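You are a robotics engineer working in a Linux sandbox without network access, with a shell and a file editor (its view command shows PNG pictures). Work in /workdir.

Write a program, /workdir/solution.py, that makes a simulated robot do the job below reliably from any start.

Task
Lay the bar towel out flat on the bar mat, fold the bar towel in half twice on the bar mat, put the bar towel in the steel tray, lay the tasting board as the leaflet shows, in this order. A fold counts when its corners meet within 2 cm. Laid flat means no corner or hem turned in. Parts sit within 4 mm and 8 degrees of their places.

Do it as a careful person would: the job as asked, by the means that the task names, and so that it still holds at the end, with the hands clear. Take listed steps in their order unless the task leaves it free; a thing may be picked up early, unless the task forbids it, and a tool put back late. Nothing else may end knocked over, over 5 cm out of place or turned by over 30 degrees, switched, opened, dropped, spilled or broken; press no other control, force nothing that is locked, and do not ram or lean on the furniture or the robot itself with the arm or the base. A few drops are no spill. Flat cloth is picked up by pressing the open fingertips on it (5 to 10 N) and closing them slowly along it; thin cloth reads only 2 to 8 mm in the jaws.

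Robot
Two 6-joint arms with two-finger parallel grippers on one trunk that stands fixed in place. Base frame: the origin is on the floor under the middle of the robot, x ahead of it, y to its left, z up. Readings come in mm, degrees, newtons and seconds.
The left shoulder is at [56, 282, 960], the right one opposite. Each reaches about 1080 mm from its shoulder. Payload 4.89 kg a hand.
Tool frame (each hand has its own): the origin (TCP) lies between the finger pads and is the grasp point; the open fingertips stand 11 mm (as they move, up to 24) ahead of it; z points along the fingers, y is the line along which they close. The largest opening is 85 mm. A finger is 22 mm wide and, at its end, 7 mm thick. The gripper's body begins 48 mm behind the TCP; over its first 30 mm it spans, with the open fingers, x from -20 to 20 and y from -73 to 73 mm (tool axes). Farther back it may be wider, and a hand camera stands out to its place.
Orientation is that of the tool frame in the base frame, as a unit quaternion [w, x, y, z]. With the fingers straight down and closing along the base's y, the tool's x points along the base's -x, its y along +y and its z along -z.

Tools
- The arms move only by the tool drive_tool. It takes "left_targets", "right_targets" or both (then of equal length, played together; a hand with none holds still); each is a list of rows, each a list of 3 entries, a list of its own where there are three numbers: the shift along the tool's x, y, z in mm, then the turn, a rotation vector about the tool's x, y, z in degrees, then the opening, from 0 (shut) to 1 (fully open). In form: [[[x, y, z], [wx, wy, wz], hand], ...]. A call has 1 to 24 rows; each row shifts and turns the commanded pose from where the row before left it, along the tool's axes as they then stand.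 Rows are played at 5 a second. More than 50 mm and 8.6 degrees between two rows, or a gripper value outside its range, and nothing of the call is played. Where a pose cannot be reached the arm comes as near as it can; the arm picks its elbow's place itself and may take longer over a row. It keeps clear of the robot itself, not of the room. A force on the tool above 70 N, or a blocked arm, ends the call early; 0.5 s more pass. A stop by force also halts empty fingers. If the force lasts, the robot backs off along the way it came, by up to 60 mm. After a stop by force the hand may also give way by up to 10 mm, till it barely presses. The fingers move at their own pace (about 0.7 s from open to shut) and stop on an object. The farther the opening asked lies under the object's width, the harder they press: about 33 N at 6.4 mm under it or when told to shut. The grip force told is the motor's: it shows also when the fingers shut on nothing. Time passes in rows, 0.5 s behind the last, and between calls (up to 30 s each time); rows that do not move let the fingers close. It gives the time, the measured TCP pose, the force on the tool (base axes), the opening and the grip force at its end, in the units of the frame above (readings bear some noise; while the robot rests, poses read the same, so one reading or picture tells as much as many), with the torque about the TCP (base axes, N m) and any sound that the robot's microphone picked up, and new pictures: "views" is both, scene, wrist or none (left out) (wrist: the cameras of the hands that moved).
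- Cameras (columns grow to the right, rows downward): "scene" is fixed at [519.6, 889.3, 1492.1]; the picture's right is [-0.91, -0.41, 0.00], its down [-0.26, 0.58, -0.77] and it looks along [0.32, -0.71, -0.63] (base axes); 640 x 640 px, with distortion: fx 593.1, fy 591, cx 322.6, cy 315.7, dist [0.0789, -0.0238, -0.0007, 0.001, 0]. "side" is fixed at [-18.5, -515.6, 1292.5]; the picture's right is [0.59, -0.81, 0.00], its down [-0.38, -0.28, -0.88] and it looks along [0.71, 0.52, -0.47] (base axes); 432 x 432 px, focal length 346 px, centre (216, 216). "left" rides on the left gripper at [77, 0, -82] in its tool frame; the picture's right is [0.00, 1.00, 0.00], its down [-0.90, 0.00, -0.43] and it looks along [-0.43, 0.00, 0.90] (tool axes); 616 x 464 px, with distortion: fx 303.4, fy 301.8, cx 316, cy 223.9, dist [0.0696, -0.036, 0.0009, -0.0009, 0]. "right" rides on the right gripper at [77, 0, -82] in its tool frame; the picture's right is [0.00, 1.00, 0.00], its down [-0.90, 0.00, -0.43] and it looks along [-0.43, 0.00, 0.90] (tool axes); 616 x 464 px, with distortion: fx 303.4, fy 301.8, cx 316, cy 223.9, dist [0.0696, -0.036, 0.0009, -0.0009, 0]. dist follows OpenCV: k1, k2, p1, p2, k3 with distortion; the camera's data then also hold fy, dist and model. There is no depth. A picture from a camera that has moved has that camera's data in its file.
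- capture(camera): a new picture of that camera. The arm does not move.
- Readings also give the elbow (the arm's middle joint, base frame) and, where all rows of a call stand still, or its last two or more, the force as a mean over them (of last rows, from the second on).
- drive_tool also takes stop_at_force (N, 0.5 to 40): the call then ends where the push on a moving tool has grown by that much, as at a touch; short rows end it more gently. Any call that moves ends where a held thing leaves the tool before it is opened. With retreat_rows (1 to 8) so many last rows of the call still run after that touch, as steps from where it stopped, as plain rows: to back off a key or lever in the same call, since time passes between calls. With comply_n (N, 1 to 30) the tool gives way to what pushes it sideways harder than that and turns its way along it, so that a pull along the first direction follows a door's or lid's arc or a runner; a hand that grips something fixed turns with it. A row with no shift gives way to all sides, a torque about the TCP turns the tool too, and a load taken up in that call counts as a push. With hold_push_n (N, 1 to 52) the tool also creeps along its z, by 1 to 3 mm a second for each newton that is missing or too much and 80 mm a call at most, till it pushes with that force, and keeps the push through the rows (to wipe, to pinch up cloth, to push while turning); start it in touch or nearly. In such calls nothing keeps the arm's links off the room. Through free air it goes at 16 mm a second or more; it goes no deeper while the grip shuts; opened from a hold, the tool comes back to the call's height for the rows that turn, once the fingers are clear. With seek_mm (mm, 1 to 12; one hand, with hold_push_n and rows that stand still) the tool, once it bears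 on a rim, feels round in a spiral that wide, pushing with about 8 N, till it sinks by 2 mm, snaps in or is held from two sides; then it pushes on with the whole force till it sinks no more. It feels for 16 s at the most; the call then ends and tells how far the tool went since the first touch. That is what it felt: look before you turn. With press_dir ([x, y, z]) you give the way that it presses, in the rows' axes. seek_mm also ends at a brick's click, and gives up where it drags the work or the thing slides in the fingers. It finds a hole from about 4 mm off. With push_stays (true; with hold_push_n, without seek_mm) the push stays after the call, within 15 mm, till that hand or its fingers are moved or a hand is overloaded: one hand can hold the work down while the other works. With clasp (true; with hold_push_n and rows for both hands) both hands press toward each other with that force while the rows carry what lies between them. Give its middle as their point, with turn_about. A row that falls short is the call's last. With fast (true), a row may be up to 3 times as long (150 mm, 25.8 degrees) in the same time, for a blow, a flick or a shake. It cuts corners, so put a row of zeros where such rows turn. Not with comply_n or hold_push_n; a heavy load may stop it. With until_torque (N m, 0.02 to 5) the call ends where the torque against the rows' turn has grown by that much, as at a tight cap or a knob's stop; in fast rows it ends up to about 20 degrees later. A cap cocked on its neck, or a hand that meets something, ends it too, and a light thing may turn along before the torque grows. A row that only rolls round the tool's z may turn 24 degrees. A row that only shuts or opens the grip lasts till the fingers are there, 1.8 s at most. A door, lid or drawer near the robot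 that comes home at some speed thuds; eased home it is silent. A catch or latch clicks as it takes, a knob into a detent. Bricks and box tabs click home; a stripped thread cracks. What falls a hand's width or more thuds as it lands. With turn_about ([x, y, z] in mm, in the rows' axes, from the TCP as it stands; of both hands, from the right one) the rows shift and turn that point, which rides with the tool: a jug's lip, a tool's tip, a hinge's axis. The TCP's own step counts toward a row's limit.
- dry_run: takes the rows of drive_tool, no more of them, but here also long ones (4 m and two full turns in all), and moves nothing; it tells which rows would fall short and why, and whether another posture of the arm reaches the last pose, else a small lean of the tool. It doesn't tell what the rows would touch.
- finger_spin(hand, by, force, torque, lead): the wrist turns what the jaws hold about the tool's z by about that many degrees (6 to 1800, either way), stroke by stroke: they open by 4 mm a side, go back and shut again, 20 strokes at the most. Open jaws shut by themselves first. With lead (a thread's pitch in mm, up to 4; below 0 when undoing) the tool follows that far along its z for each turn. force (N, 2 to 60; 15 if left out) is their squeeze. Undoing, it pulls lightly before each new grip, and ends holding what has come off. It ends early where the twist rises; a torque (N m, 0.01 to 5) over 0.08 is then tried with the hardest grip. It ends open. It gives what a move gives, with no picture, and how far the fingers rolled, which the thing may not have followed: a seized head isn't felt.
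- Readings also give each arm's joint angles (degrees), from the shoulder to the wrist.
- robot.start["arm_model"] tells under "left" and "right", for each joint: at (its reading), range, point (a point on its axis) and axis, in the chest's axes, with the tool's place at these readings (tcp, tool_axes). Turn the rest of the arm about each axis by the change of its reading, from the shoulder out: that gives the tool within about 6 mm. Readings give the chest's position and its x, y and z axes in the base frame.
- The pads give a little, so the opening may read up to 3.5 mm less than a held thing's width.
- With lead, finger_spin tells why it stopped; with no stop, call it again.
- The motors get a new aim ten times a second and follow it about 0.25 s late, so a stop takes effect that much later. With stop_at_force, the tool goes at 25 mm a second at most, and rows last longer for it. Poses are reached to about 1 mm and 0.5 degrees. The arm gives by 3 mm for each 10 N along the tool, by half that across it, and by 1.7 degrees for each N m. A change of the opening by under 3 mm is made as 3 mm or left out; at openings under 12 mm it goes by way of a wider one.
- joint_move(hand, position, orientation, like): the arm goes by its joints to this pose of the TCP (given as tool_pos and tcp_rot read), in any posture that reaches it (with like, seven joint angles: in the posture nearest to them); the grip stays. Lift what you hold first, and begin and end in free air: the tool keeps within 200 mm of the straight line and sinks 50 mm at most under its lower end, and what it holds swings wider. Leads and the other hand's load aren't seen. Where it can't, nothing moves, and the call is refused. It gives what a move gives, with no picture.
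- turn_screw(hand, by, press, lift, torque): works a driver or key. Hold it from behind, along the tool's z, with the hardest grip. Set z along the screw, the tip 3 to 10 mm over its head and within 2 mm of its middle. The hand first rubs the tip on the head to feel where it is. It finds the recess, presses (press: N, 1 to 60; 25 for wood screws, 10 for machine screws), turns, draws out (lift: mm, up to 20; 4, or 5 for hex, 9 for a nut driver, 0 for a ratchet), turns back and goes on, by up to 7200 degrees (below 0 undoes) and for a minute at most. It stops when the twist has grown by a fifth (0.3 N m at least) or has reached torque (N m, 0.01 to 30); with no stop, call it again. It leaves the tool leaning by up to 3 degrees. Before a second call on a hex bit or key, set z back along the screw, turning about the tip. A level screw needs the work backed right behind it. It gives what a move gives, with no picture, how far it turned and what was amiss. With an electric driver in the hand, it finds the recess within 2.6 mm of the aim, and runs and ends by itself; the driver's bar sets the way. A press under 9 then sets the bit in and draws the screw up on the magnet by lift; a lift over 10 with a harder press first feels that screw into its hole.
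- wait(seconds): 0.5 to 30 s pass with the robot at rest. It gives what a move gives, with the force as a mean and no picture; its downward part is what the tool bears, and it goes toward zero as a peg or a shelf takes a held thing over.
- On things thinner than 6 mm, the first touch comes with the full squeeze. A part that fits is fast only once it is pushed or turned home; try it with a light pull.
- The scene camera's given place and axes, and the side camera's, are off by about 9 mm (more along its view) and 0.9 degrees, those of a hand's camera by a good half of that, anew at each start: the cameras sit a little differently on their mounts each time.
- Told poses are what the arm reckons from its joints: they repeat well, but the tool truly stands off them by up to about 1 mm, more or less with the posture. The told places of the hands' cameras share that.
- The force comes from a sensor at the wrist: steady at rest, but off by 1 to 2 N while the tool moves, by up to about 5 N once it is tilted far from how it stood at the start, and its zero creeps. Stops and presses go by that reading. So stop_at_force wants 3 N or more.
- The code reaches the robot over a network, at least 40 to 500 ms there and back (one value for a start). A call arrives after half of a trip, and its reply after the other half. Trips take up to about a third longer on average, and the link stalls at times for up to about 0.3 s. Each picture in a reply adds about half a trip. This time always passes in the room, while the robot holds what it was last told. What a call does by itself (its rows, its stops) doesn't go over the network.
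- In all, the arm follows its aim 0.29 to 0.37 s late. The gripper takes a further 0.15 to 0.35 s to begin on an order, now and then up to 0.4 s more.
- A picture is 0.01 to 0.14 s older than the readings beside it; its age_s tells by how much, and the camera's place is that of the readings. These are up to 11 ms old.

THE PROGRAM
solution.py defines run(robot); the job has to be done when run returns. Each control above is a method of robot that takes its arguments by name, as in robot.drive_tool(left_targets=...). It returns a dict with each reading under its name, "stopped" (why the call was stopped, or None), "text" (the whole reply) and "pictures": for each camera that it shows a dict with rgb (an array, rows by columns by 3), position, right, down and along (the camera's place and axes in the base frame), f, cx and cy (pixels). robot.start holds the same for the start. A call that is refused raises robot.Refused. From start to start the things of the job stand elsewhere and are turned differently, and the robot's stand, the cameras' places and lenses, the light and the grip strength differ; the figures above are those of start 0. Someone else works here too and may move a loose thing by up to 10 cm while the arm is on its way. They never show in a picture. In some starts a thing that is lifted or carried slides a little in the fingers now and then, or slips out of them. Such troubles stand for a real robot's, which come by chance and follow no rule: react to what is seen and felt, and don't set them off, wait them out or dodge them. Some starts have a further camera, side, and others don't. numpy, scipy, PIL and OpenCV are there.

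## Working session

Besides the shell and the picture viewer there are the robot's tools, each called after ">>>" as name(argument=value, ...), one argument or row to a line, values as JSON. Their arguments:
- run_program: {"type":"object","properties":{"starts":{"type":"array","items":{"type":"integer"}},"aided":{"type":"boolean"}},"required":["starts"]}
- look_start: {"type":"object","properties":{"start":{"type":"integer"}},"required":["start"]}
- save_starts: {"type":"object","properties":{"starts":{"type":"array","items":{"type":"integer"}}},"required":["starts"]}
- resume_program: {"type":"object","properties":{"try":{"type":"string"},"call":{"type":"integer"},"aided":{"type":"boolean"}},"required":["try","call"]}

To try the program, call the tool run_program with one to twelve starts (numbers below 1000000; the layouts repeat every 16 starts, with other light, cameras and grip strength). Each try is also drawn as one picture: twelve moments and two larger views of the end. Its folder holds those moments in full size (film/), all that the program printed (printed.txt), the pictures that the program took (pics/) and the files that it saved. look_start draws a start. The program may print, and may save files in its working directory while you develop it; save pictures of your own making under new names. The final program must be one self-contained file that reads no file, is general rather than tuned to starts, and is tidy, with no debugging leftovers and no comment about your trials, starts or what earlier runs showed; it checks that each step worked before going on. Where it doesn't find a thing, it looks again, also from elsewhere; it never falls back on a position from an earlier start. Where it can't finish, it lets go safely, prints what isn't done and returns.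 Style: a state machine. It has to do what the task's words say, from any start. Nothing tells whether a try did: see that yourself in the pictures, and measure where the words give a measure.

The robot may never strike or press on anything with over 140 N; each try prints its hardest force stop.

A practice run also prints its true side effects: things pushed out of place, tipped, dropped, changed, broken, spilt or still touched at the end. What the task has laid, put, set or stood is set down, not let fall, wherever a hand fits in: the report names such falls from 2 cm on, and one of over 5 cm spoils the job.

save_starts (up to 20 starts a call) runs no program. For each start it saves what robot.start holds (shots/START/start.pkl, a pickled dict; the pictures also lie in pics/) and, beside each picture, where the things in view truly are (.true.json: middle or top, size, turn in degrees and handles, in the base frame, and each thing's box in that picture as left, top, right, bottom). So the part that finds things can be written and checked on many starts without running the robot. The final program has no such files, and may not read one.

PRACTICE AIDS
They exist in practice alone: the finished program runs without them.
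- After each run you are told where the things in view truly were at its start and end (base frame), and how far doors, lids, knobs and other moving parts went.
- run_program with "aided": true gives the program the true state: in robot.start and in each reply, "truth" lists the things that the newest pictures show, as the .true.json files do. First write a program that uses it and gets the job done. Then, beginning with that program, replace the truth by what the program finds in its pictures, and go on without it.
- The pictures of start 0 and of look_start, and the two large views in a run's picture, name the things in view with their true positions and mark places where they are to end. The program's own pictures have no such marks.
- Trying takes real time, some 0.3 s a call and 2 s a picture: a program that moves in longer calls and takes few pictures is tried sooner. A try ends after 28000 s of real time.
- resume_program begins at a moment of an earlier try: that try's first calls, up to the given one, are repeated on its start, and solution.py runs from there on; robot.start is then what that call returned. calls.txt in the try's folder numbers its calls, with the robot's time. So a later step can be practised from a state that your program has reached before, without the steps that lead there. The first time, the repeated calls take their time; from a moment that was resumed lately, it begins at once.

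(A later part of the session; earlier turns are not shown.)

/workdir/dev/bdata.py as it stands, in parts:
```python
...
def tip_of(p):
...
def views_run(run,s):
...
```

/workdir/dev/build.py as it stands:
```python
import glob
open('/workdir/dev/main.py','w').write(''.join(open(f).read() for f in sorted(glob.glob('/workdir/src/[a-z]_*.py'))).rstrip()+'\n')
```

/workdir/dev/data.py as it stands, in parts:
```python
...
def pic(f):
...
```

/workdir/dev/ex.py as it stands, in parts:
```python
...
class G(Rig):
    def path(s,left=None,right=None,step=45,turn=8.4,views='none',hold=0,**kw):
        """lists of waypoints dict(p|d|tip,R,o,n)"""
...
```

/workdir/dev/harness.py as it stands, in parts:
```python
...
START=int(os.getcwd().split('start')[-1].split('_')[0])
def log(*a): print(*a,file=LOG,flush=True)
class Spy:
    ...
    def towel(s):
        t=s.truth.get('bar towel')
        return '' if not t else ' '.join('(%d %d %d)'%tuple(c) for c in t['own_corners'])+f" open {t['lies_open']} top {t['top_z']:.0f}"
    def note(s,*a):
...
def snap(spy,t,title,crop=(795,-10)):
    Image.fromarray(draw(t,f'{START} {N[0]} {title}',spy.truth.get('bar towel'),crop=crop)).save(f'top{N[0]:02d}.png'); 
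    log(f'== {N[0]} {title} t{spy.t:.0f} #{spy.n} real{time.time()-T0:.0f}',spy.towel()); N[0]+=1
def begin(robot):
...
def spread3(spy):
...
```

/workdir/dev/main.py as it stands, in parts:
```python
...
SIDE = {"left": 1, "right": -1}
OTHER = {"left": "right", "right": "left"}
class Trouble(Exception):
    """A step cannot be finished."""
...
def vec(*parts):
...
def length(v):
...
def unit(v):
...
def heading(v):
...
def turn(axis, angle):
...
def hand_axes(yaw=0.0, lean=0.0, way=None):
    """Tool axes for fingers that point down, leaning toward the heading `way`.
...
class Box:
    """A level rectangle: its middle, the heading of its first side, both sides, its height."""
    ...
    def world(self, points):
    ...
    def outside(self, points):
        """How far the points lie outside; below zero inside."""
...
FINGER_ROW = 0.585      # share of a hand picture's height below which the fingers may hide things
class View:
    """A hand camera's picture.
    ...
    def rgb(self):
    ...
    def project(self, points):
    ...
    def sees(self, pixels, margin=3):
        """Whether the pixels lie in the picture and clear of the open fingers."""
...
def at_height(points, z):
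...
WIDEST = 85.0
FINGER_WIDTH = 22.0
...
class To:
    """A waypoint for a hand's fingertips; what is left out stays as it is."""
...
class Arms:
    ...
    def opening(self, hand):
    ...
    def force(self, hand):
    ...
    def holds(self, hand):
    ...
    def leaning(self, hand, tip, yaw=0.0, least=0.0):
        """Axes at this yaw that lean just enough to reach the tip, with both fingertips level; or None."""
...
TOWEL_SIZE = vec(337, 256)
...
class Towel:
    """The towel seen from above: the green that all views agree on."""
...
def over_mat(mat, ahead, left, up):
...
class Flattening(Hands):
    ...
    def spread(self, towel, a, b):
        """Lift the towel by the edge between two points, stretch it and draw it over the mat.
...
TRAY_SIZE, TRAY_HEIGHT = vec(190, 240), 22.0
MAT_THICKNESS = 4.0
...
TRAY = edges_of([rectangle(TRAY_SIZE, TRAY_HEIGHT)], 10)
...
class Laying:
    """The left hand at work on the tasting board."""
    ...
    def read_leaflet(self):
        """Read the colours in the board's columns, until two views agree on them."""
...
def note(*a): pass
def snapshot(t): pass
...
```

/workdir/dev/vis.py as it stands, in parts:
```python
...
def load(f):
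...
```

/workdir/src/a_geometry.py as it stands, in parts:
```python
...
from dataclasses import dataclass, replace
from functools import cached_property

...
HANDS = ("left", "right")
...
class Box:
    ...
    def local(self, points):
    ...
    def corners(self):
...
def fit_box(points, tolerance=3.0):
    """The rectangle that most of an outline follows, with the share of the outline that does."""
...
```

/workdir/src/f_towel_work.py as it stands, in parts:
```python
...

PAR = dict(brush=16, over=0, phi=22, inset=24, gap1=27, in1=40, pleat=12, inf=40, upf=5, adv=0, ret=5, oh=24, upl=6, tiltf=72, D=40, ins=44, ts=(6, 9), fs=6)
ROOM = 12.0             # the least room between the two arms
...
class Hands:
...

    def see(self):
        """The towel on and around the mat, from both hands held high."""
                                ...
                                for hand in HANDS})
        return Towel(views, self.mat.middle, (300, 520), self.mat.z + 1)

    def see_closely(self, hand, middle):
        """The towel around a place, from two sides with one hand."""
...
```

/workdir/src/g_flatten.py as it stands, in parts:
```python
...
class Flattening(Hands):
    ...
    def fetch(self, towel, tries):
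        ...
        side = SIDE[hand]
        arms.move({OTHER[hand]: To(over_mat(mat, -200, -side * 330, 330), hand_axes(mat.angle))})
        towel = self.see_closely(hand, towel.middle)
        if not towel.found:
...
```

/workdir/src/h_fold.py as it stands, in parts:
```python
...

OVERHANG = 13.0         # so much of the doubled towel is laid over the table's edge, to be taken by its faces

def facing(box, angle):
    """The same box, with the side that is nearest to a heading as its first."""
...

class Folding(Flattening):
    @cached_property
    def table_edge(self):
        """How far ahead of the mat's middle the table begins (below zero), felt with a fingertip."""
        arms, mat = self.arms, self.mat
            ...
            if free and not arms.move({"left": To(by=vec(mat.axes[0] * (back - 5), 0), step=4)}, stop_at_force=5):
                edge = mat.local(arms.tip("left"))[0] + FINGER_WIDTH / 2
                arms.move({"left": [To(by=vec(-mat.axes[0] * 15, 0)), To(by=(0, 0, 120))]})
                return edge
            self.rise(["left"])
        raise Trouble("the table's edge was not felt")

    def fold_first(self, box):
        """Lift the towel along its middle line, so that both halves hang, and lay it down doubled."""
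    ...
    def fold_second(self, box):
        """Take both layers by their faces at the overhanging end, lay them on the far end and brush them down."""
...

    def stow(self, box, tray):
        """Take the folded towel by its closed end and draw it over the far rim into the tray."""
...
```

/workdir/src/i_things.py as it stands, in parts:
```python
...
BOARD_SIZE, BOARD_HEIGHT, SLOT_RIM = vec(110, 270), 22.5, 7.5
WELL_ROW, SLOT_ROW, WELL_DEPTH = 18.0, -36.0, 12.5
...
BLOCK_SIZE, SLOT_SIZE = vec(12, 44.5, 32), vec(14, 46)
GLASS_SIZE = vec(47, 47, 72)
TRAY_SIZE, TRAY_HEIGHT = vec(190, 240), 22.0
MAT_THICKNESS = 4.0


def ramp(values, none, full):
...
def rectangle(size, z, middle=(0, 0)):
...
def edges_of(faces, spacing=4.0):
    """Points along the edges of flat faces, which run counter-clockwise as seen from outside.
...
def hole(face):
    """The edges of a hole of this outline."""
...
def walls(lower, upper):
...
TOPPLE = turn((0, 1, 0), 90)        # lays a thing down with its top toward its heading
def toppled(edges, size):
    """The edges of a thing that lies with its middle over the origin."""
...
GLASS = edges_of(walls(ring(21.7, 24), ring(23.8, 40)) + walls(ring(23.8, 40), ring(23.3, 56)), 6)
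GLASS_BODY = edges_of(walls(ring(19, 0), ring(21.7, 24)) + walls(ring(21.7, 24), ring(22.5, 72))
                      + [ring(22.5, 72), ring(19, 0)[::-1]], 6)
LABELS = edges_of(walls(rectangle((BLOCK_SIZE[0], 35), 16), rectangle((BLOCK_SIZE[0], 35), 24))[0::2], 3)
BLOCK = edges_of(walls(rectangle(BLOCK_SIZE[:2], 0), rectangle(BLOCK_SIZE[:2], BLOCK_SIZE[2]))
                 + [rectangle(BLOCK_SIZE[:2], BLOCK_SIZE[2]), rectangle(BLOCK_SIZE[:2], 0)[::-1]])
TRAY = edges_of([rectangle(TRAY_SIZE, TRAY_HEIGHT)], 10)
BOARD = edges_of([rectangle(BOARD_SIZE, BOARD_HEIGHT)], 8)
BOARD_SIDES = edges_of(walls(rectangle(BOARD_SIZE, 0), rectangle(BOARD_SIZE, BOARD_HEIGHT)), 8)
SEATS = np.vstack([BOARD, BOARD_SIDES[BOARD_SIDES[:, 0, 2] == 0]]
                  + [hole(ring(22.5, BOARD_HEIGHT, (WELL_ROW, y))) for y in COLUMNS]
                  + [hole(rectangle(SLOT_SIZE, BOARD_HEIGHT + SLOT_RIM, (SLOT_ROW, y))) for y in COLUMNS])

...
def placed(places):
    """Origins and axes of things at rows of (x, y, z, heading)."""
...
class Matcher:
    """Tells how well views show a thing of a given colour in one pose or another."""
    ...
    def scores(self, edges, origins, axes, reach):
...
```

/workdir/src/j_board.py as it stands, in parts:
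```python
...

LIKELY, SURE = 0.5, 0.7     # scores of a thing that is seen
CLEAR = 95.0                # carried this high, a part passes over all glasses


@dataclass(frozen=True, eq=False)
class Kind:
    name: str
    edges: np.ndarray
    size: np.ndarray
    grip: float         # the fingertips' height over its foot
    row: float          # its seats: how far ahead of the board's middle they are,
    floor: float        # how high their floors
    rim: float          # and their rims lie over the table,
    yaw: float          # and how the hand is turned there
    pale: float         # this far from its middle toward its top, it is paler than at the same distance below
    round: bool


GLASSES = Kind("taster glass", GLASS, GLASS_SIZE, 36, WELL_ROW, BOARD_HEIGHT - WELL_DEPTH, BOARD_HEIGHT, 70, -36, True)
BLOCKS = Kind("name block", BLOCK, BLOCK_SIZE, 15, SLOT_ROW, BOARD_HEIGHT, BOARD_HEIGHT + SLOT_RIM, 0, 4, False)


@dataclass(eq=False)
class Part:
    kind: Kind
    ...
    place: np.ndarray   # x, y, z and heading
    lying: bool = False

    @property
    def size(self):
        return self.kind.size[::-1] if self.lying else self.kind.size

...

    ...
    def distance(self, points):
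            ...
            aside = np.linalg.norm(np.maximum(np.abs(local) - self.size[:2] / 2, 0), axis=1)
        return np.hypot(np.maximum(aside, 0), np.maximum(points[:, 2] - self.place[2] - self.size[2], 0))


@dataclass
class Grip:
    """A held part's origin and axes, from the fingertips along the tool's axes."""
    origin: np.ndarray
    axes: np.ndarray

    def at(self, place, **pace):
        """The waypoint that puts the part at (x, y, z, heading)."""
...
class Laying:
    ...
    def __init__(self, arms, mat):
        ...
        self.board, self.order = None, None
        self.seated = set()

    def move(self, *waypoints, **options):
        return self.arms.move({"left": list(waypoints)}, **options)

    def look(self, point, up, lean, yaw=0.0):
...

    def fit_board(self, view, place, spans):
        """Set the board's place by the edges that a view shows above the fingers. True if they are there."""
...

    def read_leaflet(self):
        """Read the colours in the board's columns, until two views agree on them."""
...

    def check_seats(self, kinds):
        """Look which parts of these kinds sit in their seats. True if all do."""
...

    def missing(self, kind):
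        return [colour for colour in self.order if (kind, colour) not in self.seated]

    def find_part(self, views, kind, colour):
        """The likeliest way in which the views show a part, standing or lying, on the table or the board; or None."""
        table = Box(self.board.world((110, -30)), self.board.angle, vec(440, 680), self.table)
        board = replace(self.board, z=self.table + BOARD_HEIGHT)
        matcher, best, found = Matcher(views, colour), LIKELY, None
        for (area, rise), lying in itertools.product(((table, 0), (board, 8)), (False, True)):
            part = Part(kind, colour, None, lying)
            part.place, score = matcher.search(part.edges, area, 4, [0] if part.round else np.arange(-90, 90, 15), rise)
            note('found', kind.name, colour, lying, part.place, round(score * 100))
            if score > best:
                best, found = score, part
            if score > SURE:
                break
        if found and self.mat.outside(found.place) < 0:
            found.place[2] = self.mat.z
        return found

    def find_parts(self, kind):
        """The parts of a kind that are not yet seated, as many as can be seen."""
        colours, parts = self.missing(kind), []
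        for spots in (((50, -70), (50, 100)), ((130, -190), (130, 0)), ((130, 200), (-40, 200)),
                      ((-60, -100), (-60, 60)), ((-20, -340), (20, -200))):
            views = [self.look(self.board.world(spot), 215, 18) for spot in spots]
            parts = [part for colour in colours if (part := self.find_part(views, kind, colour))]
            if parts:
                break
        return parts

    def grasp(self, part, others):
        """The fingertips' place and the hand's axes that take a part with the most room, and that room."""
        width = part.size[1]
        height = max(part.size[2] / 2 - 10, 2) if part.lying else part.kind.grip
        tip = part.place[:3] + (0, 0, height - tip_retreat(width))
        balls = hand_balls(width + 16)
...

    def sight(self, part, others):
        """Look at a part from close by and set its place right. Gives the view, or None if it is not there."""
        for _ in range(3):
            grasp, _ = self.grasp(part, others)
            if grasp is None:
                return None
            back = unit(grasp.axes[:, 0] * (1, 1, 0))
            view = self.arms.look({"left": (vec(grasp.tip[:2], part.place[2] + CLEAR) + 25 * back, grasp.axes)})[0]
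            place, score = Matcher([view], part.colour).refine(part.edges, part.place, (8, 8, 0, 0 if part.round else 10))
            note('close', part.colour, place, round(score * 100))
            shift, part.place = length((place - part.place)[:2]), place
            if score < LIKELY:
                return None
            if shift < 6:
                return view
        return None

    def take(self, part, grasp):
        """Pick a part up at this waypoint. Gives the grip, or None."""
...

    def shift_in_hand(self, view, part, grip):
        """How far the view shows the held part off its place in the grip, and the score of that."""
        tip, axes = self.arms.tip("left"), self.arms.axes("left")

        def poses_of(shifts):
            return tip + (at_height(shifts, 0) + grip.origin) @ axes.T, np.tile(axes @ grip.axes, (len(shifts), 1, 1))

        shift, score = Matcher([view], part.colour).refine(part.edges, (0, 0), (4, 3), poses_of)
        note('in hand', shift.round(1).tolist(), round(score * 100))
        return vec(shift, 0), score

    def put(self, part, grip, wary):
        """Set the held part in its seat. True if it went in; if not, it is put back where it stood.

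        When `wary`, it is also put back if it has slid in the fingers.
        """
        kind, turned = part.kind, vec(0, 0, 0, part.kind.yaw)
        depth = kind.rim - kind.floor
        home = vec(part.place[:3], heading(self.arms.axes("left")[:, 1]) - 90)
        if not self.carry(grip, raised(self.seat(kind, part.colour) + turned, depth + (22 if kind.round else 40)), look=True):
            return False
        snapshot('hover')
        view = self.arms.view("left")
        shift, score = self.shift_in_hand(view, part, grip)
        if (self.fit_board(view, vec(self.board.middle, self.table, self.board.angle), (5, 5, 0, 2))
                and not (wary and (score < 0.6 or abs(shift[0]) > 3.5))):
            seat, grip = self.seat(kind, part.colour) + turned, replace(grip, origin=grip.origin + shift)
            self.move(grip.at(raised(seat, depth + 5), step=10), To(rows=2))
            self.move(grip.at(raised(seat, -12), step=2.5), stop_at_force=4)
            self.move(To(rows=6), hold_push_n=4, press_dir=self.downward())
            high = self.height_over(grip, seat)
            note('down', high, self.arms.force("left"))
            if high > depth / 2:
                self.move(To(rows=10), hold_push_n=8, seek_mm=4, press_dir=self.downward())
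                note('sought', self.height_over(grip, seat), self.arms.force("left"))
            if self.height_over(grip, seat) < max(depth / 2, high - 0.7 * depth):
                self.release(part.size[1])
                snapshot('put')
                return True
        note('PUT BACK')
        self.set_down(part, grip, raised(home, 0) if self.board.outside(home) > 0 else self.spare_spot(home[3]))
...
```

```bash
cd /workdir; cp -r src old/src_$(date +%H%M); python3 - <<'E'
import re
p='src/j_board.py'; s=open(p).read()
def rep(a,b):
    global s
    assert s.count(a)==1,(s.count(a),a)
    s=s.replace(a,b)
def between(a,b,new):
    global s
    i=s.index(a); j=s.index(b,i) if b else len(s)
    s=s[:i]+new+s[j:]
between('@dataclass(frozen=True, eq=False)\nclass Kind','@dataclass(eq=False)\nclass Part','''@dataclass(frozen=True, eq=False)
class Kind:
    name: str
    edges: np.ndarray   # of what has its colour
    pale: np.ndarray    # and of what is paler
    size: np.ndarray
    grip: float         # the fingertips' height over its foot
    row: float          # its seats: how far ahead of the board's middle they are,
    floor: float        # how high their floors lie over the table,
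    depth: float        # how deep they are
    yaw: float          # and how the hand is turned there
    round: bool


GLASSES = Kind("taster glass", GLASS, GLASS_BODY, GLASS_SIZE, 36, WELL_ROW, BOARD_HEIGHT - WELL_DEPTH, WELL_DEPTH, 70, True)
BLOCKS = Kind("name block", BLOCK, LABELS, BLOCK_SIZE, 15, SLOT_ROW - 0.5, BOARD_HEIGHT, SLOT_RIM, 0, False)


''')
rep('''    lying: bool = False

''','''    lying: bool = False
    score: float = 0.0

''')
rep('''        return np.hypot(np.maximum(aside, 0), np.maximum(points[:, 2] - self.place[2] - self.size[2], 0))
''','''        return np.hypot(np.maximum(aside, 0), np.maximum(points[:, 2] - self.place[2] - self.size[2], 0))

    def fit(self, view):
        """Set its place and score by a close view. If it lies, its heading becomes that of its top."""
        coloured, bright = Matcher([view], self.colour), Matcher([view], "bright")
        fits = [coloured.refine(self.edges, self.place + (0, 0, 0, flip), (8, 8, 0, 0 if self.round else 10))
                for flip in ((0, 180) if self.lying else (0,))]
        pale = toppled(self.kind.pale, self.kind.size)
        self.place, self.score = max(fits, key=lambda fit: fit[1] + bright.scores(pale, *placed(fit[0][None]), 2.0)[0])
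''')
rep('''        self.seated = set()

''','''        self.seated = set()
        self.vain = []          # parts that were not there when seen from close by
        self.asides = []        # how far aside the camera showed the parts that the fingers had centred

''')
between('    def fit_board(','    def read_leaflet','''    def parts_seated(self):
        return [Part(kind, colour, self.seat(kind, colour)) for kind, colour in self.seated]

    def fit_board(self, view, guess=None):
        """Set the board's place by the edges that a view shows, near a guess or its last place. True if they are there."""
        start = vec(self.board.middle, self.table, self.board.angle) if guess is None else guess
        points = start[:3] + SEATS[:, 0] @ turn((0, 0, 1), start[3]).T
        pixels = view.project(points)
        shown = view.sees(pixels) & (pixels[:, 1] < (FINGER_ROW - 0.035) * len(view.rgb))
        for part, share in itertools.product(self.parts_seated(), np.linspace(0, 0.4, 9)):
            shown &= part.distance(points + share * (view.position - points)) > 2
        if shown.sum() < 20:
            return False
        place, score = Matcher([view], "bright").refine(SEATS[shown], start, (5, 5, 0, 2.5))
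        note('board', place.round(1).tolist(), round(score * 100))
        if score < (FAINT if length(place - start) < 3 else LIKELY):
            return False
        self.board = Box(place[:2], place[3], BOARD_SIZE, self.table)
        return True

    def find_board(self):
        """Find the board, first where it was last seen, then beside the mat; and fit its seats from close by."""
        if self.board and self.fit_board(self.look(self.board.middle + (10, 0), 150, 0)):
            return
        area = Box(self.mat.world((-40, self.mat.size[1] / 2 + 190)), self.mat.angle, vec(320, 380), self.table)
        for ahead, aside in ((-120, -30), (-40, 110), (-160, 110), (-40, -140)):
            view = self.look(area.world((ahead, aside)), 290, 12)
            place, score = Matcher([view], "bright").search(BOARD, area, 8, np.arange(-60, 61, 6))
            note('search board', place, round(score * 100))
            if score > LIKELY and self.fit_board(self.look(place[:2] + (10, 0), 150, 0), place):
                return
        raise Trouble("the tasting board was not found")

''')
between('    def check_seats(','    def missing','''    def check_seats(self, kind):
        """Look which parts of a kind sit down in their seats. True if all do."""
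        views = [self.look(self.board.world(spot), 190, 4) for spot in ((-45, 65), (-10, -65))]
        shown = kind.edges[kind.edges[:, 0, 2] > kind.depth]
        for colour in self.order:
            seat, matcher = self.seat(kind, colour), Matcher(views, colour)
            _, down = matcher.refine(shown, seat, (2, 2, 0, 0))
            _, perched = matcher.refine(shown, raised(seat, kind.depth), (4, 4, 0, 0))
            note('check', kind.name, colour, round(down * 100), round(perched * 100))
            if down > max(LIKELY, perched):
                self.seated.add((kind, colour))
            else:
                self.seated.discard((kind, colour))
        return not self.missing(kind)

''')
between('    def find_part(','    def grasp','''    def find_part(self, views, kind, colour):
        """The likeliest way in which the views show a part, standing or lying, on the table or the board."""
        table = Box(self.board.world((110, -30)), self.board.angle, vec(440, 680), self.table)
        board = replace(self.board, z=self.table + BOARD_HEIGHT)
        taken = self.parts_seated() + [part for part in self.vain if (part.kind, part.colour) == (kind, colour)]
        matcher, best = Matcher(views, colour), Part(kind, colour, None)
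        for (area, rise), lying in itertools.product(((table, 0), (board, 8)), (False, True)):
            part = Part(kind, colour, None, lying)
            angles = [0] if part.round else np.arange(-90, 90, 15)
            part.place, part.score = matcher.search(part.edges, area, 4, angles, rise)
            note('found', kind.name, colour, lying, part.place, round(part.score * 100))
            if self.mat.outside(part.place) < 0:
                part.place[2] = self.mat.z
            free = all(other.distance(part.place[None]) > 3 for other in taken)
            if part.score > (best.score if free else SURE):
                best = part
            if best.score > SURE:
                break
        return best

    def find_parts(self, kind, thorough):
        """The parts of a kind that are not yet seated: one at least, or if `thorough` as many as can be seen."""
        parts = [Part(kind, colour, None) for colour in self.missing(kind)]
        for spots in (((50, -70), (50, 100)), ((130, -190), (130, 0)), ((130, 200), (-40, 200)),
                      ((-60, -100), (-60, 60)), ((-20, -340), (20, -200))):
            views = [self.look(self.board.world(spot), 215, 18) for spot in spots]
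            parts = [part if part.score > SURE else
                     max(part, self.find_part(views, kind, part.colour), key=lambda part: part.score) for part in parts]
            if (all if thorough else any)(part.score > SURE for part in parts):
                break
        return [part for part in parts if part.score > LIKELY]

''')
between('    def sight(','    def take(','''    def sight(self, part, others):
        """Look at a part from close by and set its place right. False if it is not there."""
        for _ in range(3):
            grasp, _ = self.grasp(part, others)
            if grasp is None:
                return False
            before, back = replace(part), unit(grasp.axes[:, 0] * (1, 1, 0))
            part.fit(self.arms.look({"left": (vec(grasp.tip[:2], part.place[2] + CLEAR) + 25 * back, grasp.axes)})[0])
            note('close', part.colour, part.place, round(part.score * 100))
            if part.score < LIKELY:
                self.vain.append(before)
                return False
            if length((part.place - before.place)[:2]) < 6:
                return True
        return False

''')
between('    def shift_in_hand(',None,'''    def shift_in_hand(self, view, part, grip):
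        """How far the view shows the held part off its place in the grip, and the score of that."""
        tip, axes = self.arms.tip("left"), self.arms.axes("left")

        def poses_of(shifts):
            return tip + (at_height(shifts, 0) + grip.origin) @ axes.T, np.tile(axes @ grip.axes, (len(shifts), 1, 1))

        shift, score = Matcher([view], part.colour).refine(part.edges, (0, 0), (4, 3), poses_of)
        note('in hand', shift.round(1).tolist(), round(score * 100))
        self.asides.append(shift[1])
        return vec(shift[0], np.median(self.asides), 0), score

    def insert(self, kind, grip, seat):
        """Lower the held part into its seat; if it bears on the rim, feel for the hole. True if it is down."""
        self.move(grip.at(raised(seat, kind.depth + 5), step=10), To(rows=2))
        self.move(grip.at(raised(seat, -12), step=2.5), stop_at_force=4)
        self.move(To(rows=6), hold_push_n=4, press_dir=self.downward())
        first = high = self.height_over(grip, seat)
        note('down', high, self.arms.force("left"))
        if high > 2.5:
            self.move(To(rows=10), hold_push_n=8, seek_mm=4, press_dir=self.downward())
            high = self.height_over(grip, seat)
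            note('sought', high, self.arms.force("left"))
        return -6 < high < max(3.0, first - 0.7 * kind.depth)

    def put(self, part, grip, wary):
        """Set the held part in its seat. True if it went in; if not, it is put back where it stood.

        When `wary`, it is also put back if it has slid in the fingers.
        """
        kind, turned = part.kind, vec(0, 0, 0, part.kind.yaw)
        home = vec(part.place[:3], heading(self.arms.axes("left")[:, 1]) - 90)
        for aim in (0, -1.2, 1.2):
            if not self.carry(grip, raised(self.seat(kind, part.colour) + turned, 35 if kind.round else 48), look=True):
                return False
            snapshot('hover')
            view = self.arms.view("left")
            shift, score = self.shift_in_hand(view, part, grip)
            if not self.fit_board(view) or (wary and (score < FAINT or abs(shift[0]) > 3.5)):
                break
            if self.insert(kind, replace(grip, origin=grip.origin + shift + (aim, 0, 0)), self.seat(kind, part.colour) + turned):
                self.release(part.size[1])
                snapshot('put')
                return True
        note('PUT BACK')
        self.set_down(part, grip, home if self.board.outside(home) > 0 else self.spare_spot(home[3]))
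        return False

    def spare_spot(self, angle):
        return vec(self.mat.world((-75, self.mat.size[1] / 2 - 110)), self.mat.z, angle)

    def stand_up(self, part, grip):
        """Lay the held, fallen part on the mat, take it again aslant and tip it upright."""
        kind, yaw = part.kind, heading(self.arms.axes("left")[:, 1]) - 90
        part.place = self.spare_spot(self.mat.angle + math.copysign(90, yaw))
        if not (self.set_down(part, grip, part.place) and self.sight(part, [])):
            return
        snapshot('lying')
        tip = part.place[:3] + (0, 0, max(part.size[2] / 2 - 5, 10))
        grip = self.take(part, To(tip, hand_axes(part.place[3], -50)))
        if grip:
            foot = grip.origin + grip.axes @ (-kind.size[2] / 2, 0, kind.size[0] / 2)
            self.set_down(part, Grip(foot, grip.axes @ TOPPLE), part.place)
            snapshot('stood')

    def lay(self, kind):
        """Seat all parts of a kind that are not yet seated."""
        failures = Counter()
        while self.missing(kind):
            parts = self.find_parts(kind, thorough=bool(failures))
            if not parts:
                raise Trouble(f"the {self.missing(kind)[0]} {kind.name} was not found")
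            others = {part: [other for other in parts if other is not part] + self.parts_seated() for part in parts}
            part = max(parts, key=lambda part: min(self.grasp(part, others[part])[1], 3) - 10 * failures[part.colour])
            if failures[part.colour] > 6:
                raise Trouble(f"the {part.colour} {kind.name} could not be seated")
            note('TAKE', part.colour, kind.name)
            grip = self.sight(part, others[part]) and self.take(part, self.grasp(part, others[part])[0])
            if grip and not part.lying and self.put(part, grip, wary=failures[part.colour] < 2):
                self.seated.add((kind, part.colour))
                continue
            failures[part.colour] += 1
            if grip and part.lying:
                self.stand_up(part, grip)
            self.find_board()
''')
rep("LIKELY, SURE = 0.5, 0.7     # scores of a thing that is seen\n","")
open(p,'w').write(s)

p='src/i_things.py'; s=open(p).read()
rep('''BOARD = edges_of([rectangle(BOARD_SIZE, BOARD_HEIGHT)], 8)
BOARD_SIDES = edges_of(walls(rectangle(BOARD_SIZE, 0), rectangle(BOARD_SIZE, BOARD_HEIGHT)), 8)
SEATS = np.vstack([BOARD, BOARD_SIDES[BOARD_SIDES[:, 0, 2] == 0]]
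                  + [hole''','''BOARD_SIDES = edges_of(walls(rectangle(BOARD_SIZE, 0), rectangle(BOARD_SIZE, BOARD_HEIGHT)), 8)
BOARD = np.vstack([edges_of([rectangle(BOARD_SIZE, BOARD_HEIGHT)], 8), BOARD_SIDES[BOARD_SIDES[:, 0, 2] == 0]])
SEATS = np.vstack([BOARD]
                  + [hole''')
rep('''MAT_THICKNESS = 4.0
''','''MAT_THICKNESS = 4.0
FAINT, LIKELY, SURE = 0.35, 0.5, 0.7    # scores of a thing that is seen
''')
open(p,'w').write(s)

p='src/f_towel_work.py'; s=open(p).read()
rep("D=40, ins=44, ts=(6, 9), fs=6)","ins=44, ts=(6, 9), fs=6,\n           D=24, deep=30, tilt4=58, slide=30, fwd=8, lift=36, tilt5=38, mid=24, sp=10, fwd2=12, lift2=48)")
between('    def see_closely',None,'''    def views_of(self, hand, middle):
        """Views of a place from two sides with one hand, the other one out of the way."""
        arms, mat, views = self.arms, self.mat, []
        arms.move({OTHER[hand]: To(over_mat(mat, -200, -SIDE[hand] * 330, 330), hand_axes(mat.angle))})
        for aside in (60, -60):
            tip = vec(middle + (-130, aside), mat.z + 230)
            views += arms.look({hand: (tip, arms.leaning(hand, tip, least=12))})
        return views

    def see_closely(self, hand, middle, up=0):
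        return Towel(self.views_of(hand, middle), middle, 260, self.mat.z + up)


''')
open(p,'w').write(s)
p='src/g_flatten.py'; s=open(p).read()
rep('''        arms.move({OTHER[hand]: To(over_mat(mat, -200, -side * 330, 330), hand_axes(mat.angle))})
        towel = self.see_closely''','''        towel = self.see_closely''')
open(p,'w').write(s)
E
cat runs/042_*/solution.py; cat runs/042_*/log.txt | cut -c1-220; cat dev/bdata.py; grep -n "lying" runs/044_*/log.txt | cut -c1-160
```

```text
import sys
sys.path.insert(0,'/workdir/dev')
from harness import *
def run(robot):
    spy,arms,mat=resumed(robot,'/workdir/runs/031_start88/cal.pkl')
    w=Folding(arms,mat); w.table_edge=-210.
    peek=main.snapshot=peeker(spy); sn=snapper(spy,w)
    PAR.update(D=24,deep=30,tilt4=58,slide=30,fwd=8,lift=36,tilt5=38,mid=24,sp=10,fwd2=12,lift2=48)
    box=sn('fold2')
    log(w.stow(box,Box(vec(725,-375),0,vec(184,234),744))); sn('tray',True)
== 0 fold2 t293 #1 real7 (822 62 746) (825 62 753) (821 60 760) (820 62 745) open 0.27 top 760
[762. -21.] -0.1 [131. 168.] 1.0 [134. 170.] SPREAD 5 15
306s #5 grip 28.3 o 84.8 2.0
peek (822 63 746) (824 63 756) (812 58 759) (820 63 745) open 0.24 top 790
321s #11 grip 15.0 o 8.4 2.0
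328s #12 grip 15.0 o 8.4 2.0
335s #13 grip 15.1 o 8.4 2.0
peek (822 63 746) (824 63 755) (812 59 759) (820 63 745) open 0.26 top 777
peek (819 65 746) (823 66 751) (810 64 759) (816 66 745) open 0.24 top 810
356s #23 grip 18.6 o 8.4 4.5
peek (819 65 746) (823 66 751) (810 65 759) (816 66 745) open 0.24 top 810
peek (786 -289 746) (787 -292 755) (771 -287 761) (780 -288 745) open 0.24 top 783
True
== 1 tray t381 #34 real362 (785 -290 746) (786 -293 755) (772 -288 761) (779 -289 745) open 0.26 top 765
[ 725. -374.] 1.5 [135. 165.] 0.92 [141. 170.] SPREAD 15 20
import sys,os,pickle,glob
sys.path.insert(0,'/workdir/dev')
from main import *
from data import *
def load009(s):
    d=f'/workdir/runs/009_start{s}'
    L,R=pics(d,'left'),pics(d,'right')
    f=d+'/cal.pkl'
    if not os.path.exists(f):
        P=[('left',p) for p in L[1:6]]+[('right',p) for p in R[1:6]]
        mounts,mat,mis=calibrate(P,Box(vec(800,-10),0,vec(370,430),744),True)
        bal={h:colour_balance(View(p,mounts[h]),mat) for h,p in (('left',L[5]),('right',R[5]))}
        pickle.dump((mat,mounts,bal),open(f,'wb')); print(s,mat,mis)
    mat,mounts,bal=pickle.load(open(f,'rb'))
    T={}
    for t in pickle.load(open(d+'/truth.pkl','rb')):
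        for o in t: T[o['name']]=o
    return [View(p,mounts['left'],bal['left']) for p in L],mat,T
import re,ast
def tip_of(p):
    A=np.array([p['right'],p['down'],p['along']]); C=np.array([[0,1,0],[-0.9,0,-0.43],[-0.43,0,0.9]]); C/=np.linalg.norm(C,axis=1)[:,None]
    R=A.T@C; return vec(p['position'])+R@vec(-77,0,82+24),R
def events(run):
    out=[]
    for d in runs(run):
        mat,mo,bal=pickle.load(open(d+'/cal.pkl','rb'))
        P=[(f,json.load(open(f[:-4]+'.json'))) for f in sorted(glob.glob(d+'/pics/*_left.png'))]
        tips=np.array([tip_of(p)[0] for _,p in P])
        for l in open(d+'/log.txt'):
            if l.startswith('TAKE'): name=' '.join(l.split()[1:4])
            m=re.match(r'\s+(hover|rim|put) (\(.*\)) tip (.*)',l)
            if m:
                tip=vec(ast.literal_eval(m[3])); k=np.linalg.norm(tips-tip,axis=1).argmin()
                if length(tips[k]-tip)<3: out.append(dict(start=int(d.split('start')[-1]),name=name,what=m[1],true=ast.literal_eval(m[2]),tip=tip,axes=tip_of(P[k][1])[1],f=P[k][0],k=k,mo=mo['left'],bal=bal['left'],table=mat.z-4,d=d))
    return out
def view_of(e,k=0):
    f=sorted(glob.glob(e['d']+'/pics/*_left.png'))[e['k']+k]
    return View(pic(f),e['mo'],e['bal'])
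def overlay(v,items,Z=2,gain=1.3):
    im=cv2.resize(np.clip(v.rgb*gain,0,255).astype('uint8'),None,fx=Z,fy=Z,interpolation=cv2.INTER_CUBIC)
    for edges,o,A,col in items:
        P=o+edges[:,0]@A.T; s=v.position-P
        sh=((edges[:,2]@A.T*s).sum(1)>0)&((edges[:,3]@A.T*s).sum(1)<=0)
        for p in (v.project(P[sh])+.5)*Z-.5: cv2.circle(im,tuple(p.round().astype(int)),1,col,-1)
    return im
def views_run(run,s):
    d=f'/workdir/runs/{run}_start{s}'; mat,mo,bal=pickle.load(open(d+'/cal.pkl','rb'))
    return [View(pic(f),mo['left'],bal['left']) for f in sorted(glob.glob(d+'/pics/*_left.png'))],mat
runs/044_start110/log.txt:55:   lying ([725.0, 85.0, 766.0], 0.0, 88) tip [724.0, 69.3, 838.3]
runs/044_start114/log.txt:66:   lying ([722.0, 94.0, 766.0], -5.0, 88) tip [724.2, 118.9, 839.7]
runs/044_start115/log.txt:132:   lying ([725.0, 92.0, 750.0], 0.0, 90) tip [724.9, 117.9, 839.8]
runs/044_start117/log.txt:65:   lying ([727.0, 91.0, 766.0], -1.0, 88) tip [726.8, 69.9, 839.5]
runs/044_start118/log.txt:72:   lying ([724.0, 86.0, 766.0], -180.0, 88) tip [725.2, 121.7, 838.2]
runs/044_start119/log.txt:57:   lying ([724.0, 94.0, 766.0], 179.0, 88) tip [724.0, 119.7, 838.0]
```

```bash
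cd /workdir; cat > src/k_job.py <<'E'


# ---------------------------------------------------------------- the job

class State(Enum):
    SURVEY = "find the bar mat"
    FLATTEN = "lay the bar towel flat on the bar mat"
    FIRST_FOLD = "fold the bar towel in half"
    SECOND_FOLD = "fold the bar towel in half again"
    STOW = "put the bar towel in the steel tray"
    LEAFLET = "find the tasting board and read the leaflet"
    GLASSES = "seat the taster glasses"
    BLOCKS = "seat the name blocks"
    DONE = "done"


MOST_VISITS = 8


class Job:
    """The state machine. Each state's method does that step, looks whether it worked and gives the next state."""

    def __init__(self, robot):
        self.arms = Arms(robot)
        self.state = State.SURVEY
        self.visits = Counter()
        self.cloth = self.laying = self.towel = None

    def step(self):
        self.visits[self.state] += 1
        if self.visits[self.state] > MOST_VISITS:
            raise Trouble(f"too many tries to {self.state.value}")
        self.state = getattr(self, self.state.name.lower())()

    def survey(self):
        mat = survey(self.arms)
        self.cloth, self.laying = Folding(self.arms, mat), Laying(self.arms, mat)
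        self.cloth.feel_table_edge()
        return State.FLATTEN

    def flatten(self):
        self.towel = self.cloth.flatten()
        return State.FIRST_FOLD

    def first_fold(self):
        self.cloth.fold_first(self.towel)
        self.towel = neatly_folded(self.cloth.see(), HALVED, self.cloth.mat.angle)
        return State.SECOND_FOLD if self.towel else State.FLATTEN

    def second_fold(self):
        self.cloth.fold_second(self.towel)
        self.towel = neatly_folded(self.cloth.see(10), QUARTERED, self.cloth.mat.angle)
        return State.STOW if self.towel else State.FLATTEN

    def stow(self):
        tray = self.cloth.find_tray()
        self.cloth.stow(self.towel, tray)
        stowed = neatly_folded(self.cloth.see_closely("right", tray.middle, 10), QUARTERED, tray.angle)
        if stowed and tray.outside(stowed.corners()).max() < 0:
            return State.LEAFLET
        self.towel = neatly_folded(self.cloth.see(10), QUARTERED, self.cloth.mat.angle)
        return State.STOW if self.towel and self.cloth.mat.outside(self.towel.corners()).max() < 0 else State.FLATTEN

    def leaflet(self):
        self.cloth.park("right")
        self.laying.find_board()
        self.laying.read_leaflet()
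        return State.GLASSES

    def glasses(self):
        self.laying.lay(GLASSES)
        return State.BLOCKS if self.laying.check_seats(GLASSES) else State.GLASSES

    def blocks(self):
        self.laying.lay(BLOCKS)
        return State.DONE if self.laying.check_seats(BLOCKS) else State.BLOCKS

    def clear_hands(self):
        """Set down whatever a hand still holds, open it and raise it."""
        arms = self.arms
        for hand in HANDS:
            if arms.holds(hand):
                arms.move({hand: To(by=(0, 0, -450), step=5)}, stop_at_force=4)
                arms.move({hand: [To(gap=min(arms.opening(hand) + 15, WIDEST)), To(rows=4)]})
            arms.move({hand: To(by=(0, 0, max(arms.shoulder[hand][2] + 50 - arms.tip(hand)[2], 0)))})


def run(robot):
    job = Job(robot)
    try:
        while job.state is not State.DONE:
            job.step()
        print("The job is done.")
    except (Trouble, robot.Refused) as trouble:
        steps = list(State)
        print(f"Stopped: {trouble}. Not done:", "; ".join(step.value for step in steps[steps.index(job.state):-1]))
    job.clear_hands()


E
python3 - <<'E'
def rep(a,b):
    global s
    assert s.count(a)==1,(s.count(a),a)
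    s=s.replace(a,b)
p='src/a_geometry.py'; s=open(p).read()
rep("from functools","from enum import Enum\nfrom functools")
open(p,'w').write(s)
p='src/f_towel_work.py'; s=open(p).read()
rep('''    def see(self):''','''    def park(self, hand):
        self.arms.move({hand: To(over_mat(self.mat, -200, SIDE[hand] * 330, 330), hand_axes(self.mat.angle))})

    def see(self, up=1):''')
rep("(300, 520), self.mat.z + 1)","(300, 520), self.mat.z + up)")
rep('''        arms.move({OTHER[hand]: To(over_mat(mat, -200, -SIDE[hand] * 330, 330), hand_axes(mat.angle))})
''','''        self.park(OTHER[hand])
''')
open(p,'w').write(s)
p='src/h_fold.py'; s=open(p).read()
rep('''class Folding(Flattening):
    @cached_property
    def table_edge(self):
        """How far ahead of the mat's middle the table begins (below zero), felt with a fingertip."""''','''def neatly_folded(towel, size, angle):
    """The towel's rectangle, if it has about this size and no layer stands out beyond it; or None."""
    if not towel.found:
        return None
    box, share = fit_box(towel.outline)
    box = facing(box, angle)
    extent = np.ptp(box.local(towel.outline), axis=0)
    gaps = [np.linalg.norm(towel.outline - corner, axis=1).min() for corner in box.corners()]
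    note('NEAT?', box.middle, round(box.angle, 1), box.size, round(share * 100), extent, np.round(gaps))
    snapshot(towel)
    return box if share > 0.75 and (box.size > size - 14).all() and (extent < size + 16).all() else None


class Folding(Flattening):
    table_edge = None       # how far ahead of the mat's middle the table begins (below zero)

    def feel_table_edge(self):''')
rep('''                edge = mat.local(arms.tip("left"))[0] + FINGER_WIDTH / 2
''','''                self.table_edge = mat.local(arms.tip("left"))[0] + FINGER_WIDTH / 2
''')
rep("                return edge\n","                return\n")
rep('''OVERHANG = 13.0 ''','''HALVED, QUARTERED = vec(TOWEL_SIZE[1], TOWEL_SIZE[0] / 2), TOWEL_SIZE[::-1] / 2
OVERHANG = 13.0 ''')
rep('''    def stow(self, box, tray):''','''    def find_tray(self):
        """The inside of the steel tray beside the mat."""
        mat = self.mat
        area = Box(mat.world((-40, -mat.size[1] / 2 - 160)), mat.angle, vec(300, 240), mat.z - MAT_THICKNESS)
        for spot in ((-30, 0), (40, -70), (-90, 50)):
            matcher = Matcher(self.views_of("right", area.world(spot)), "steel")
            place, score = matcher.search(TRAY, area, 8, np.arange(-42, 43, 6))
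            note('tray', place.round(1).tolist(), round(score * 100))
            if score > LIKELY:
                return Box(place[:2], place[3], TRAY_SIZE - 6, mat.z)
        raise Trouble("the steel tray was not found")

    def stow(self, box, tray):''')
open(p,'w').write(s)
E
python3 dev/build.py; cd dev; python3 - <<'E'
from bdata import *
import time
# tray on the close views of earlier runs
for s in (84,85,86,88,91):
    d=f'/workdir/runs/031_start{s}'; mat,mo,bal=pickle.load(open(d+'/cal.pkl','rb'))
    fs=sorted(glob.glob(d+'/pics/*_right.png'))
    V=[View(pic(f),mo['right'],bal['right']) for f in fs]
    V=[v for v in V if v.position[1]<-250 and v.position[2]<1120 and v.position[2]>1000][:2]
    area = Box(mat.world((-40, -mat.size[1] / 2 - 160)), mat.angle, vec(300, 240), mat.z - 4)
    t=time.time(); print(s,[v.position.round() for v in V],Matcher(V,'steel').search(TRAY, area, 8, np.arange(-42, 43, 6)),time.time()-t)
# lying direction
import re
for s,tip,true in ((110,[724.0, 69.3, 838.3],0),(114,[724.2, 118.9, 839.7],0),(115,[724.9, 117.9, 839.8],0),(117,[726.8, 69.9, 839.5],0),(118,[725.2, 121.7, 838.2],0),(119,[724.0, 119.7, 838.0],0)):
    L=open(f'/workdir/runs/044_start{s}/log.txt').read().split('\n'); i=[k for k,l in enumerate(L) if 'lying' in l][0]
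    name=[l for l in L[:i] if 'TAKE' in l][-1].split()[3:6]
    V,mat=views_run('044',s); v=min(V,key=lambda v:length(tip_of(v.picture)[0]-tip))
    for h in (90,-90):
        p=Part(GLASSES if name[1]=='taster' else BLOCKS,name[0],vec(725,95,mat.z,h),True); p.fit(v); print(s,name,p.place.round(),round(p.score,2),end=' | ')
    print([l for l in L[i:i+8] if 'stood' in l or 'ends' in l])
E
```

```text
84 [array([ 719., -266., 1046.]), array([ 719., -388., 1046.])] (array([ 725.1, -373.5,  739.5,   -0.5]), 0.729447285809991) 0.17148756980895996
85 [array([ 706., -271., 1067.]), array([ 706., -387., 1066.])] (array([ 725.3, -373.4,  739.5,   -0.1]), 0.787903460447599) 0.1835639476776123
86 [array([ 706., -266., 1055.]), array([ 707., -386., 1056.])] (array([ 725.6, -372.9,  740. ,   -0.2]), 0.7591982749322179) 0.17155814170837402
88 [array([ 712., -271., 1048.]), array([ 712., -391., 1050.])] (array([ 725.9, -375.6,  739.9,   -0.2]), 0.7348143855790727) 0.1711444854736328
91 [array([ 513., -275., 1120.]), array([ 708., -270., 1065.])] (array([ 726.2, -375.4,  740. ,   -0.3]), 0.7752937954150608) 0.22487545013427734
110 ['blue', 'taster', 'glass'] [723.  84. 744.  93.] 0.64 | 110 ['blue', 'taster', 'glass'] [723.  84. 744.  93.] 0.64 | ['184s #71 ends 134.70874 138.3143 o 85.3 0.0', '   stood ([724.0, 93.0, 780.0], -15.0, 0) tip [723.7, 96.0, 871.0]']
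114 ['red', 'taster', 'glass'] [722.  94. 744.  92.] 0.84 | 114 ['red', 'taster', 'glass'] [722.  94. 744.  92.] 0.84 | ['195s #71 ends 165.52902 142.533 o 82.8 0.0', '   stood ([722.0, 95.0, 780.0], -73.0, 0) tip [722.0, 99.3, 864.8]']
115 ['red', 'name', 'block'] [726.  89. 744.  90.] 0.95 | 115 ['red', 'name', 'block'] [726.  89. 744.  90.] 0.95 | ['358s #137 ends 158.54755 80.990746 o 83.9 0.0', '   stood ([725.0, 88.0, 760.0], 1.0, 0) tip [725.4, 84.8, 843.9]']
117 ['red', 'taster', 'glass'] [729.  92. 745.  91.] 0.85 | 117 ['red', 'taster', 'glass'] [729.  92. 745.  91.] 0.85 | ['180s #71 ends 105.74439 110.16 o 85.1 0.0', '   stood ([728.0, 89.0, 781.0], 17.0, 177) tip [728.7, 86.0, 865.6]']
118 ['black', 'taster', 'glass'] [724.  89. 743.  87.] 0.68 | 118 ['black', 'taster', 'glass'] [724.  89. 743.  87.] 0.68 | ['205s #75 ends 80.06578 76.19249 o 85.2 0.0', '   stood ([721.0, 95.0, 780.0], 127.0, 180) tip [721.5, 90.5, 854.0]']
119 ['black', 'taster', 'glass'] [725.  92. 743. 272.] 0.68 | 119 ['black', 'taster', 'glass'] [725.  92. 743. -88.] 0.68 | ['181s #70 ends 97.28096 70.479294 o 85.1 0.0', '   stood ([727.0, 92.0, 780.0], 166.0, 0) tip [725.1, 89.9, 863.9]']
```

```bash
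cd /workdir; cat > dev/full.py <<'E'
from harness import *
def pairs(spy):
    c=np.array(spy.truth['bar towel']['own_corners'])
    return min((round(max(length((c[0]-c[k])[:2]),length(np.subtract(*[c[j] for j in (1,2,3) if j!=k])[:2]))) for k in (1,2,3)))
def full(robot,cap=3000,board=True,drops=False,setup=None):
    spy=begin(robot); job=Job(spy); rnd=random.Random(START); cur=[None]; puts=[0]
    def tr(n):
        o=spy.truth.get(n); return o and (o['centre'],o['yaw'],o['tilt'])
    def sn(t):
        if isinstance(t,str):
            if t not in ('hover','lying'): spy.capture(camera='left')
            log('  ',t,tr(cur[0]),'tip',job.arms.tip('left').round(1).tolist()); return
        if t is None: log('   at',spy.n,spy.towel()); return
        tray=t.plan.rgb.shape[0]<600
        snap(spy,t,job.state.name if job.state is not State.FLATTEN else '',crop=(725,-375) if tray else (780,-10))
        if job.state is State.FIRST_FOLD: log('SPREAD',pairs(spy))
        elif job.state is not State.FLATTEN: log('SPREAD',spread(spy),spread3(spy))
        if time.time()-T0>cap and job.state is State.FLATTEN: raise Trouble('time')
    main.snapshot=sn
    def hook():
        pickle.dump((job.cloth.mat,job.arms.mounts,job.arms.balance),open('cal.pkl','wb')); log('edge',job.cloth.table_edge)
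        w=job.laying; sight=w.sight; put=w.put; arms=job.arms
        dr={rnd.randrange(1,5),rnd.randrange(6,10)} if drops else set()
        def sight2(part,others):
            cur[0]=f'{part.colour} {part.kind.name}'; v=sight(part,others); log('   true',cur[0],tr(cur[0])); return v
        def put2(part,grip,wary):
            puts[0]+=1
            if time.time()-T0>cap+1500: raise Trouble('time')
            if puts[0] not in dr: return put(part,grip,wary)
            f=rnd.uniform(0,1); tip=arms.tip('left')+(0,0,90); goal=grip.at(vec(w.seat(part.kind,part.colour)[:2],w.table+CLEAR,part.kind.yaw))
            w.move(To(tip),To(tip+f*(goal.tip-tip),gap=60)); w.move(To(gap=85),To(rows=6),look=True); log('DROPPED',round(f,2),tr(cur[0])); w.release(65); return False
        w.sight=sight2; w.put=put2
        if setup: setup(job,spy,rnd)
    try:
        job.step(); hook()
        while job.state is not State.DONE:
            log('STATE',job.state.name,f't{spy.t:.0f} #{spy.n} real{time.time()-T0:.0f}')
            if job.state is State.LEAFLET and not board: break
            job.step()
    except Trouble as e: log('TROUBLE',e)
    except Exception: log(traceback.format_exc())
    job.clear_hands()
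    for n in spy.truth:
        if board and ('glass' in n or 'block' in n or 'board' in n or 'tray' in n): log('FINAL',n,tr(n) if 'centre' in spy.truth[n] else spy.truth[n])
    log('END',spy.t,round(time.time()-T0))
E
cat > solution.py <<'E'
import sys
sys.path.insert(0,'/workdir/dev')
from full import *
def run(robot): full(robot,cap=2800,board=False)
E
cat > dev/sum.py <<'E'
import sys,glob,re
run=sys.argv[1]
for d in sorted(glob.glob(f'/workdir/runs/{run}_*'),key=lambda d:int(d.split('start')[-1].split('_')[0])):
    out=[]
    for l in open(d+'/log.txt'):
        l=l.strip()
        if l.startswith('=='):
            m=re.search(r'== (\d+) (\w*) t.*open ([\d.]+) top (\d+)',l)
            if m: out.append(f"{m[1]}:{m[2][:2]}" if m[2] else f"{m[1]}={float(m[3])*100:.0f}")
        elif ' pair ' in l: out.append('>' if ' 1 o' in l else '<')
        elif 'MISS' in l: out.append('MISS')
        elif 'LOST' in l: out.append('LOST')
        elif l.startswith('REMEDY'): out.append('['+' '.join(l.split()[1:3])+']')
        elif l.startswith('SPREAD'): out.append('('+'/'.join(l.split()[1:])+')')
        elif l.startswith('{'): out.append(l.replace("'",'').replace(' ',''))
        elif l.startswith(('TROUBLE','END','Traceback')): out.append(l.split(' Box')[0])
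        elif l.startswith('STATE') and l.split()[1] in ('LEAFLET','FIRST_FOLD'): out.append('FLAT' if 'FIRST' in l else 'STOWED')
        elif l.startswith('!!'): out.append('!')
    print(d.split('start')[-1],' '.join(out))
E
cd dev; python3 -c "import main; print('ok')"; python3 -m pyflakes main.py 2>/dev/null | head
```

```text
ok
```

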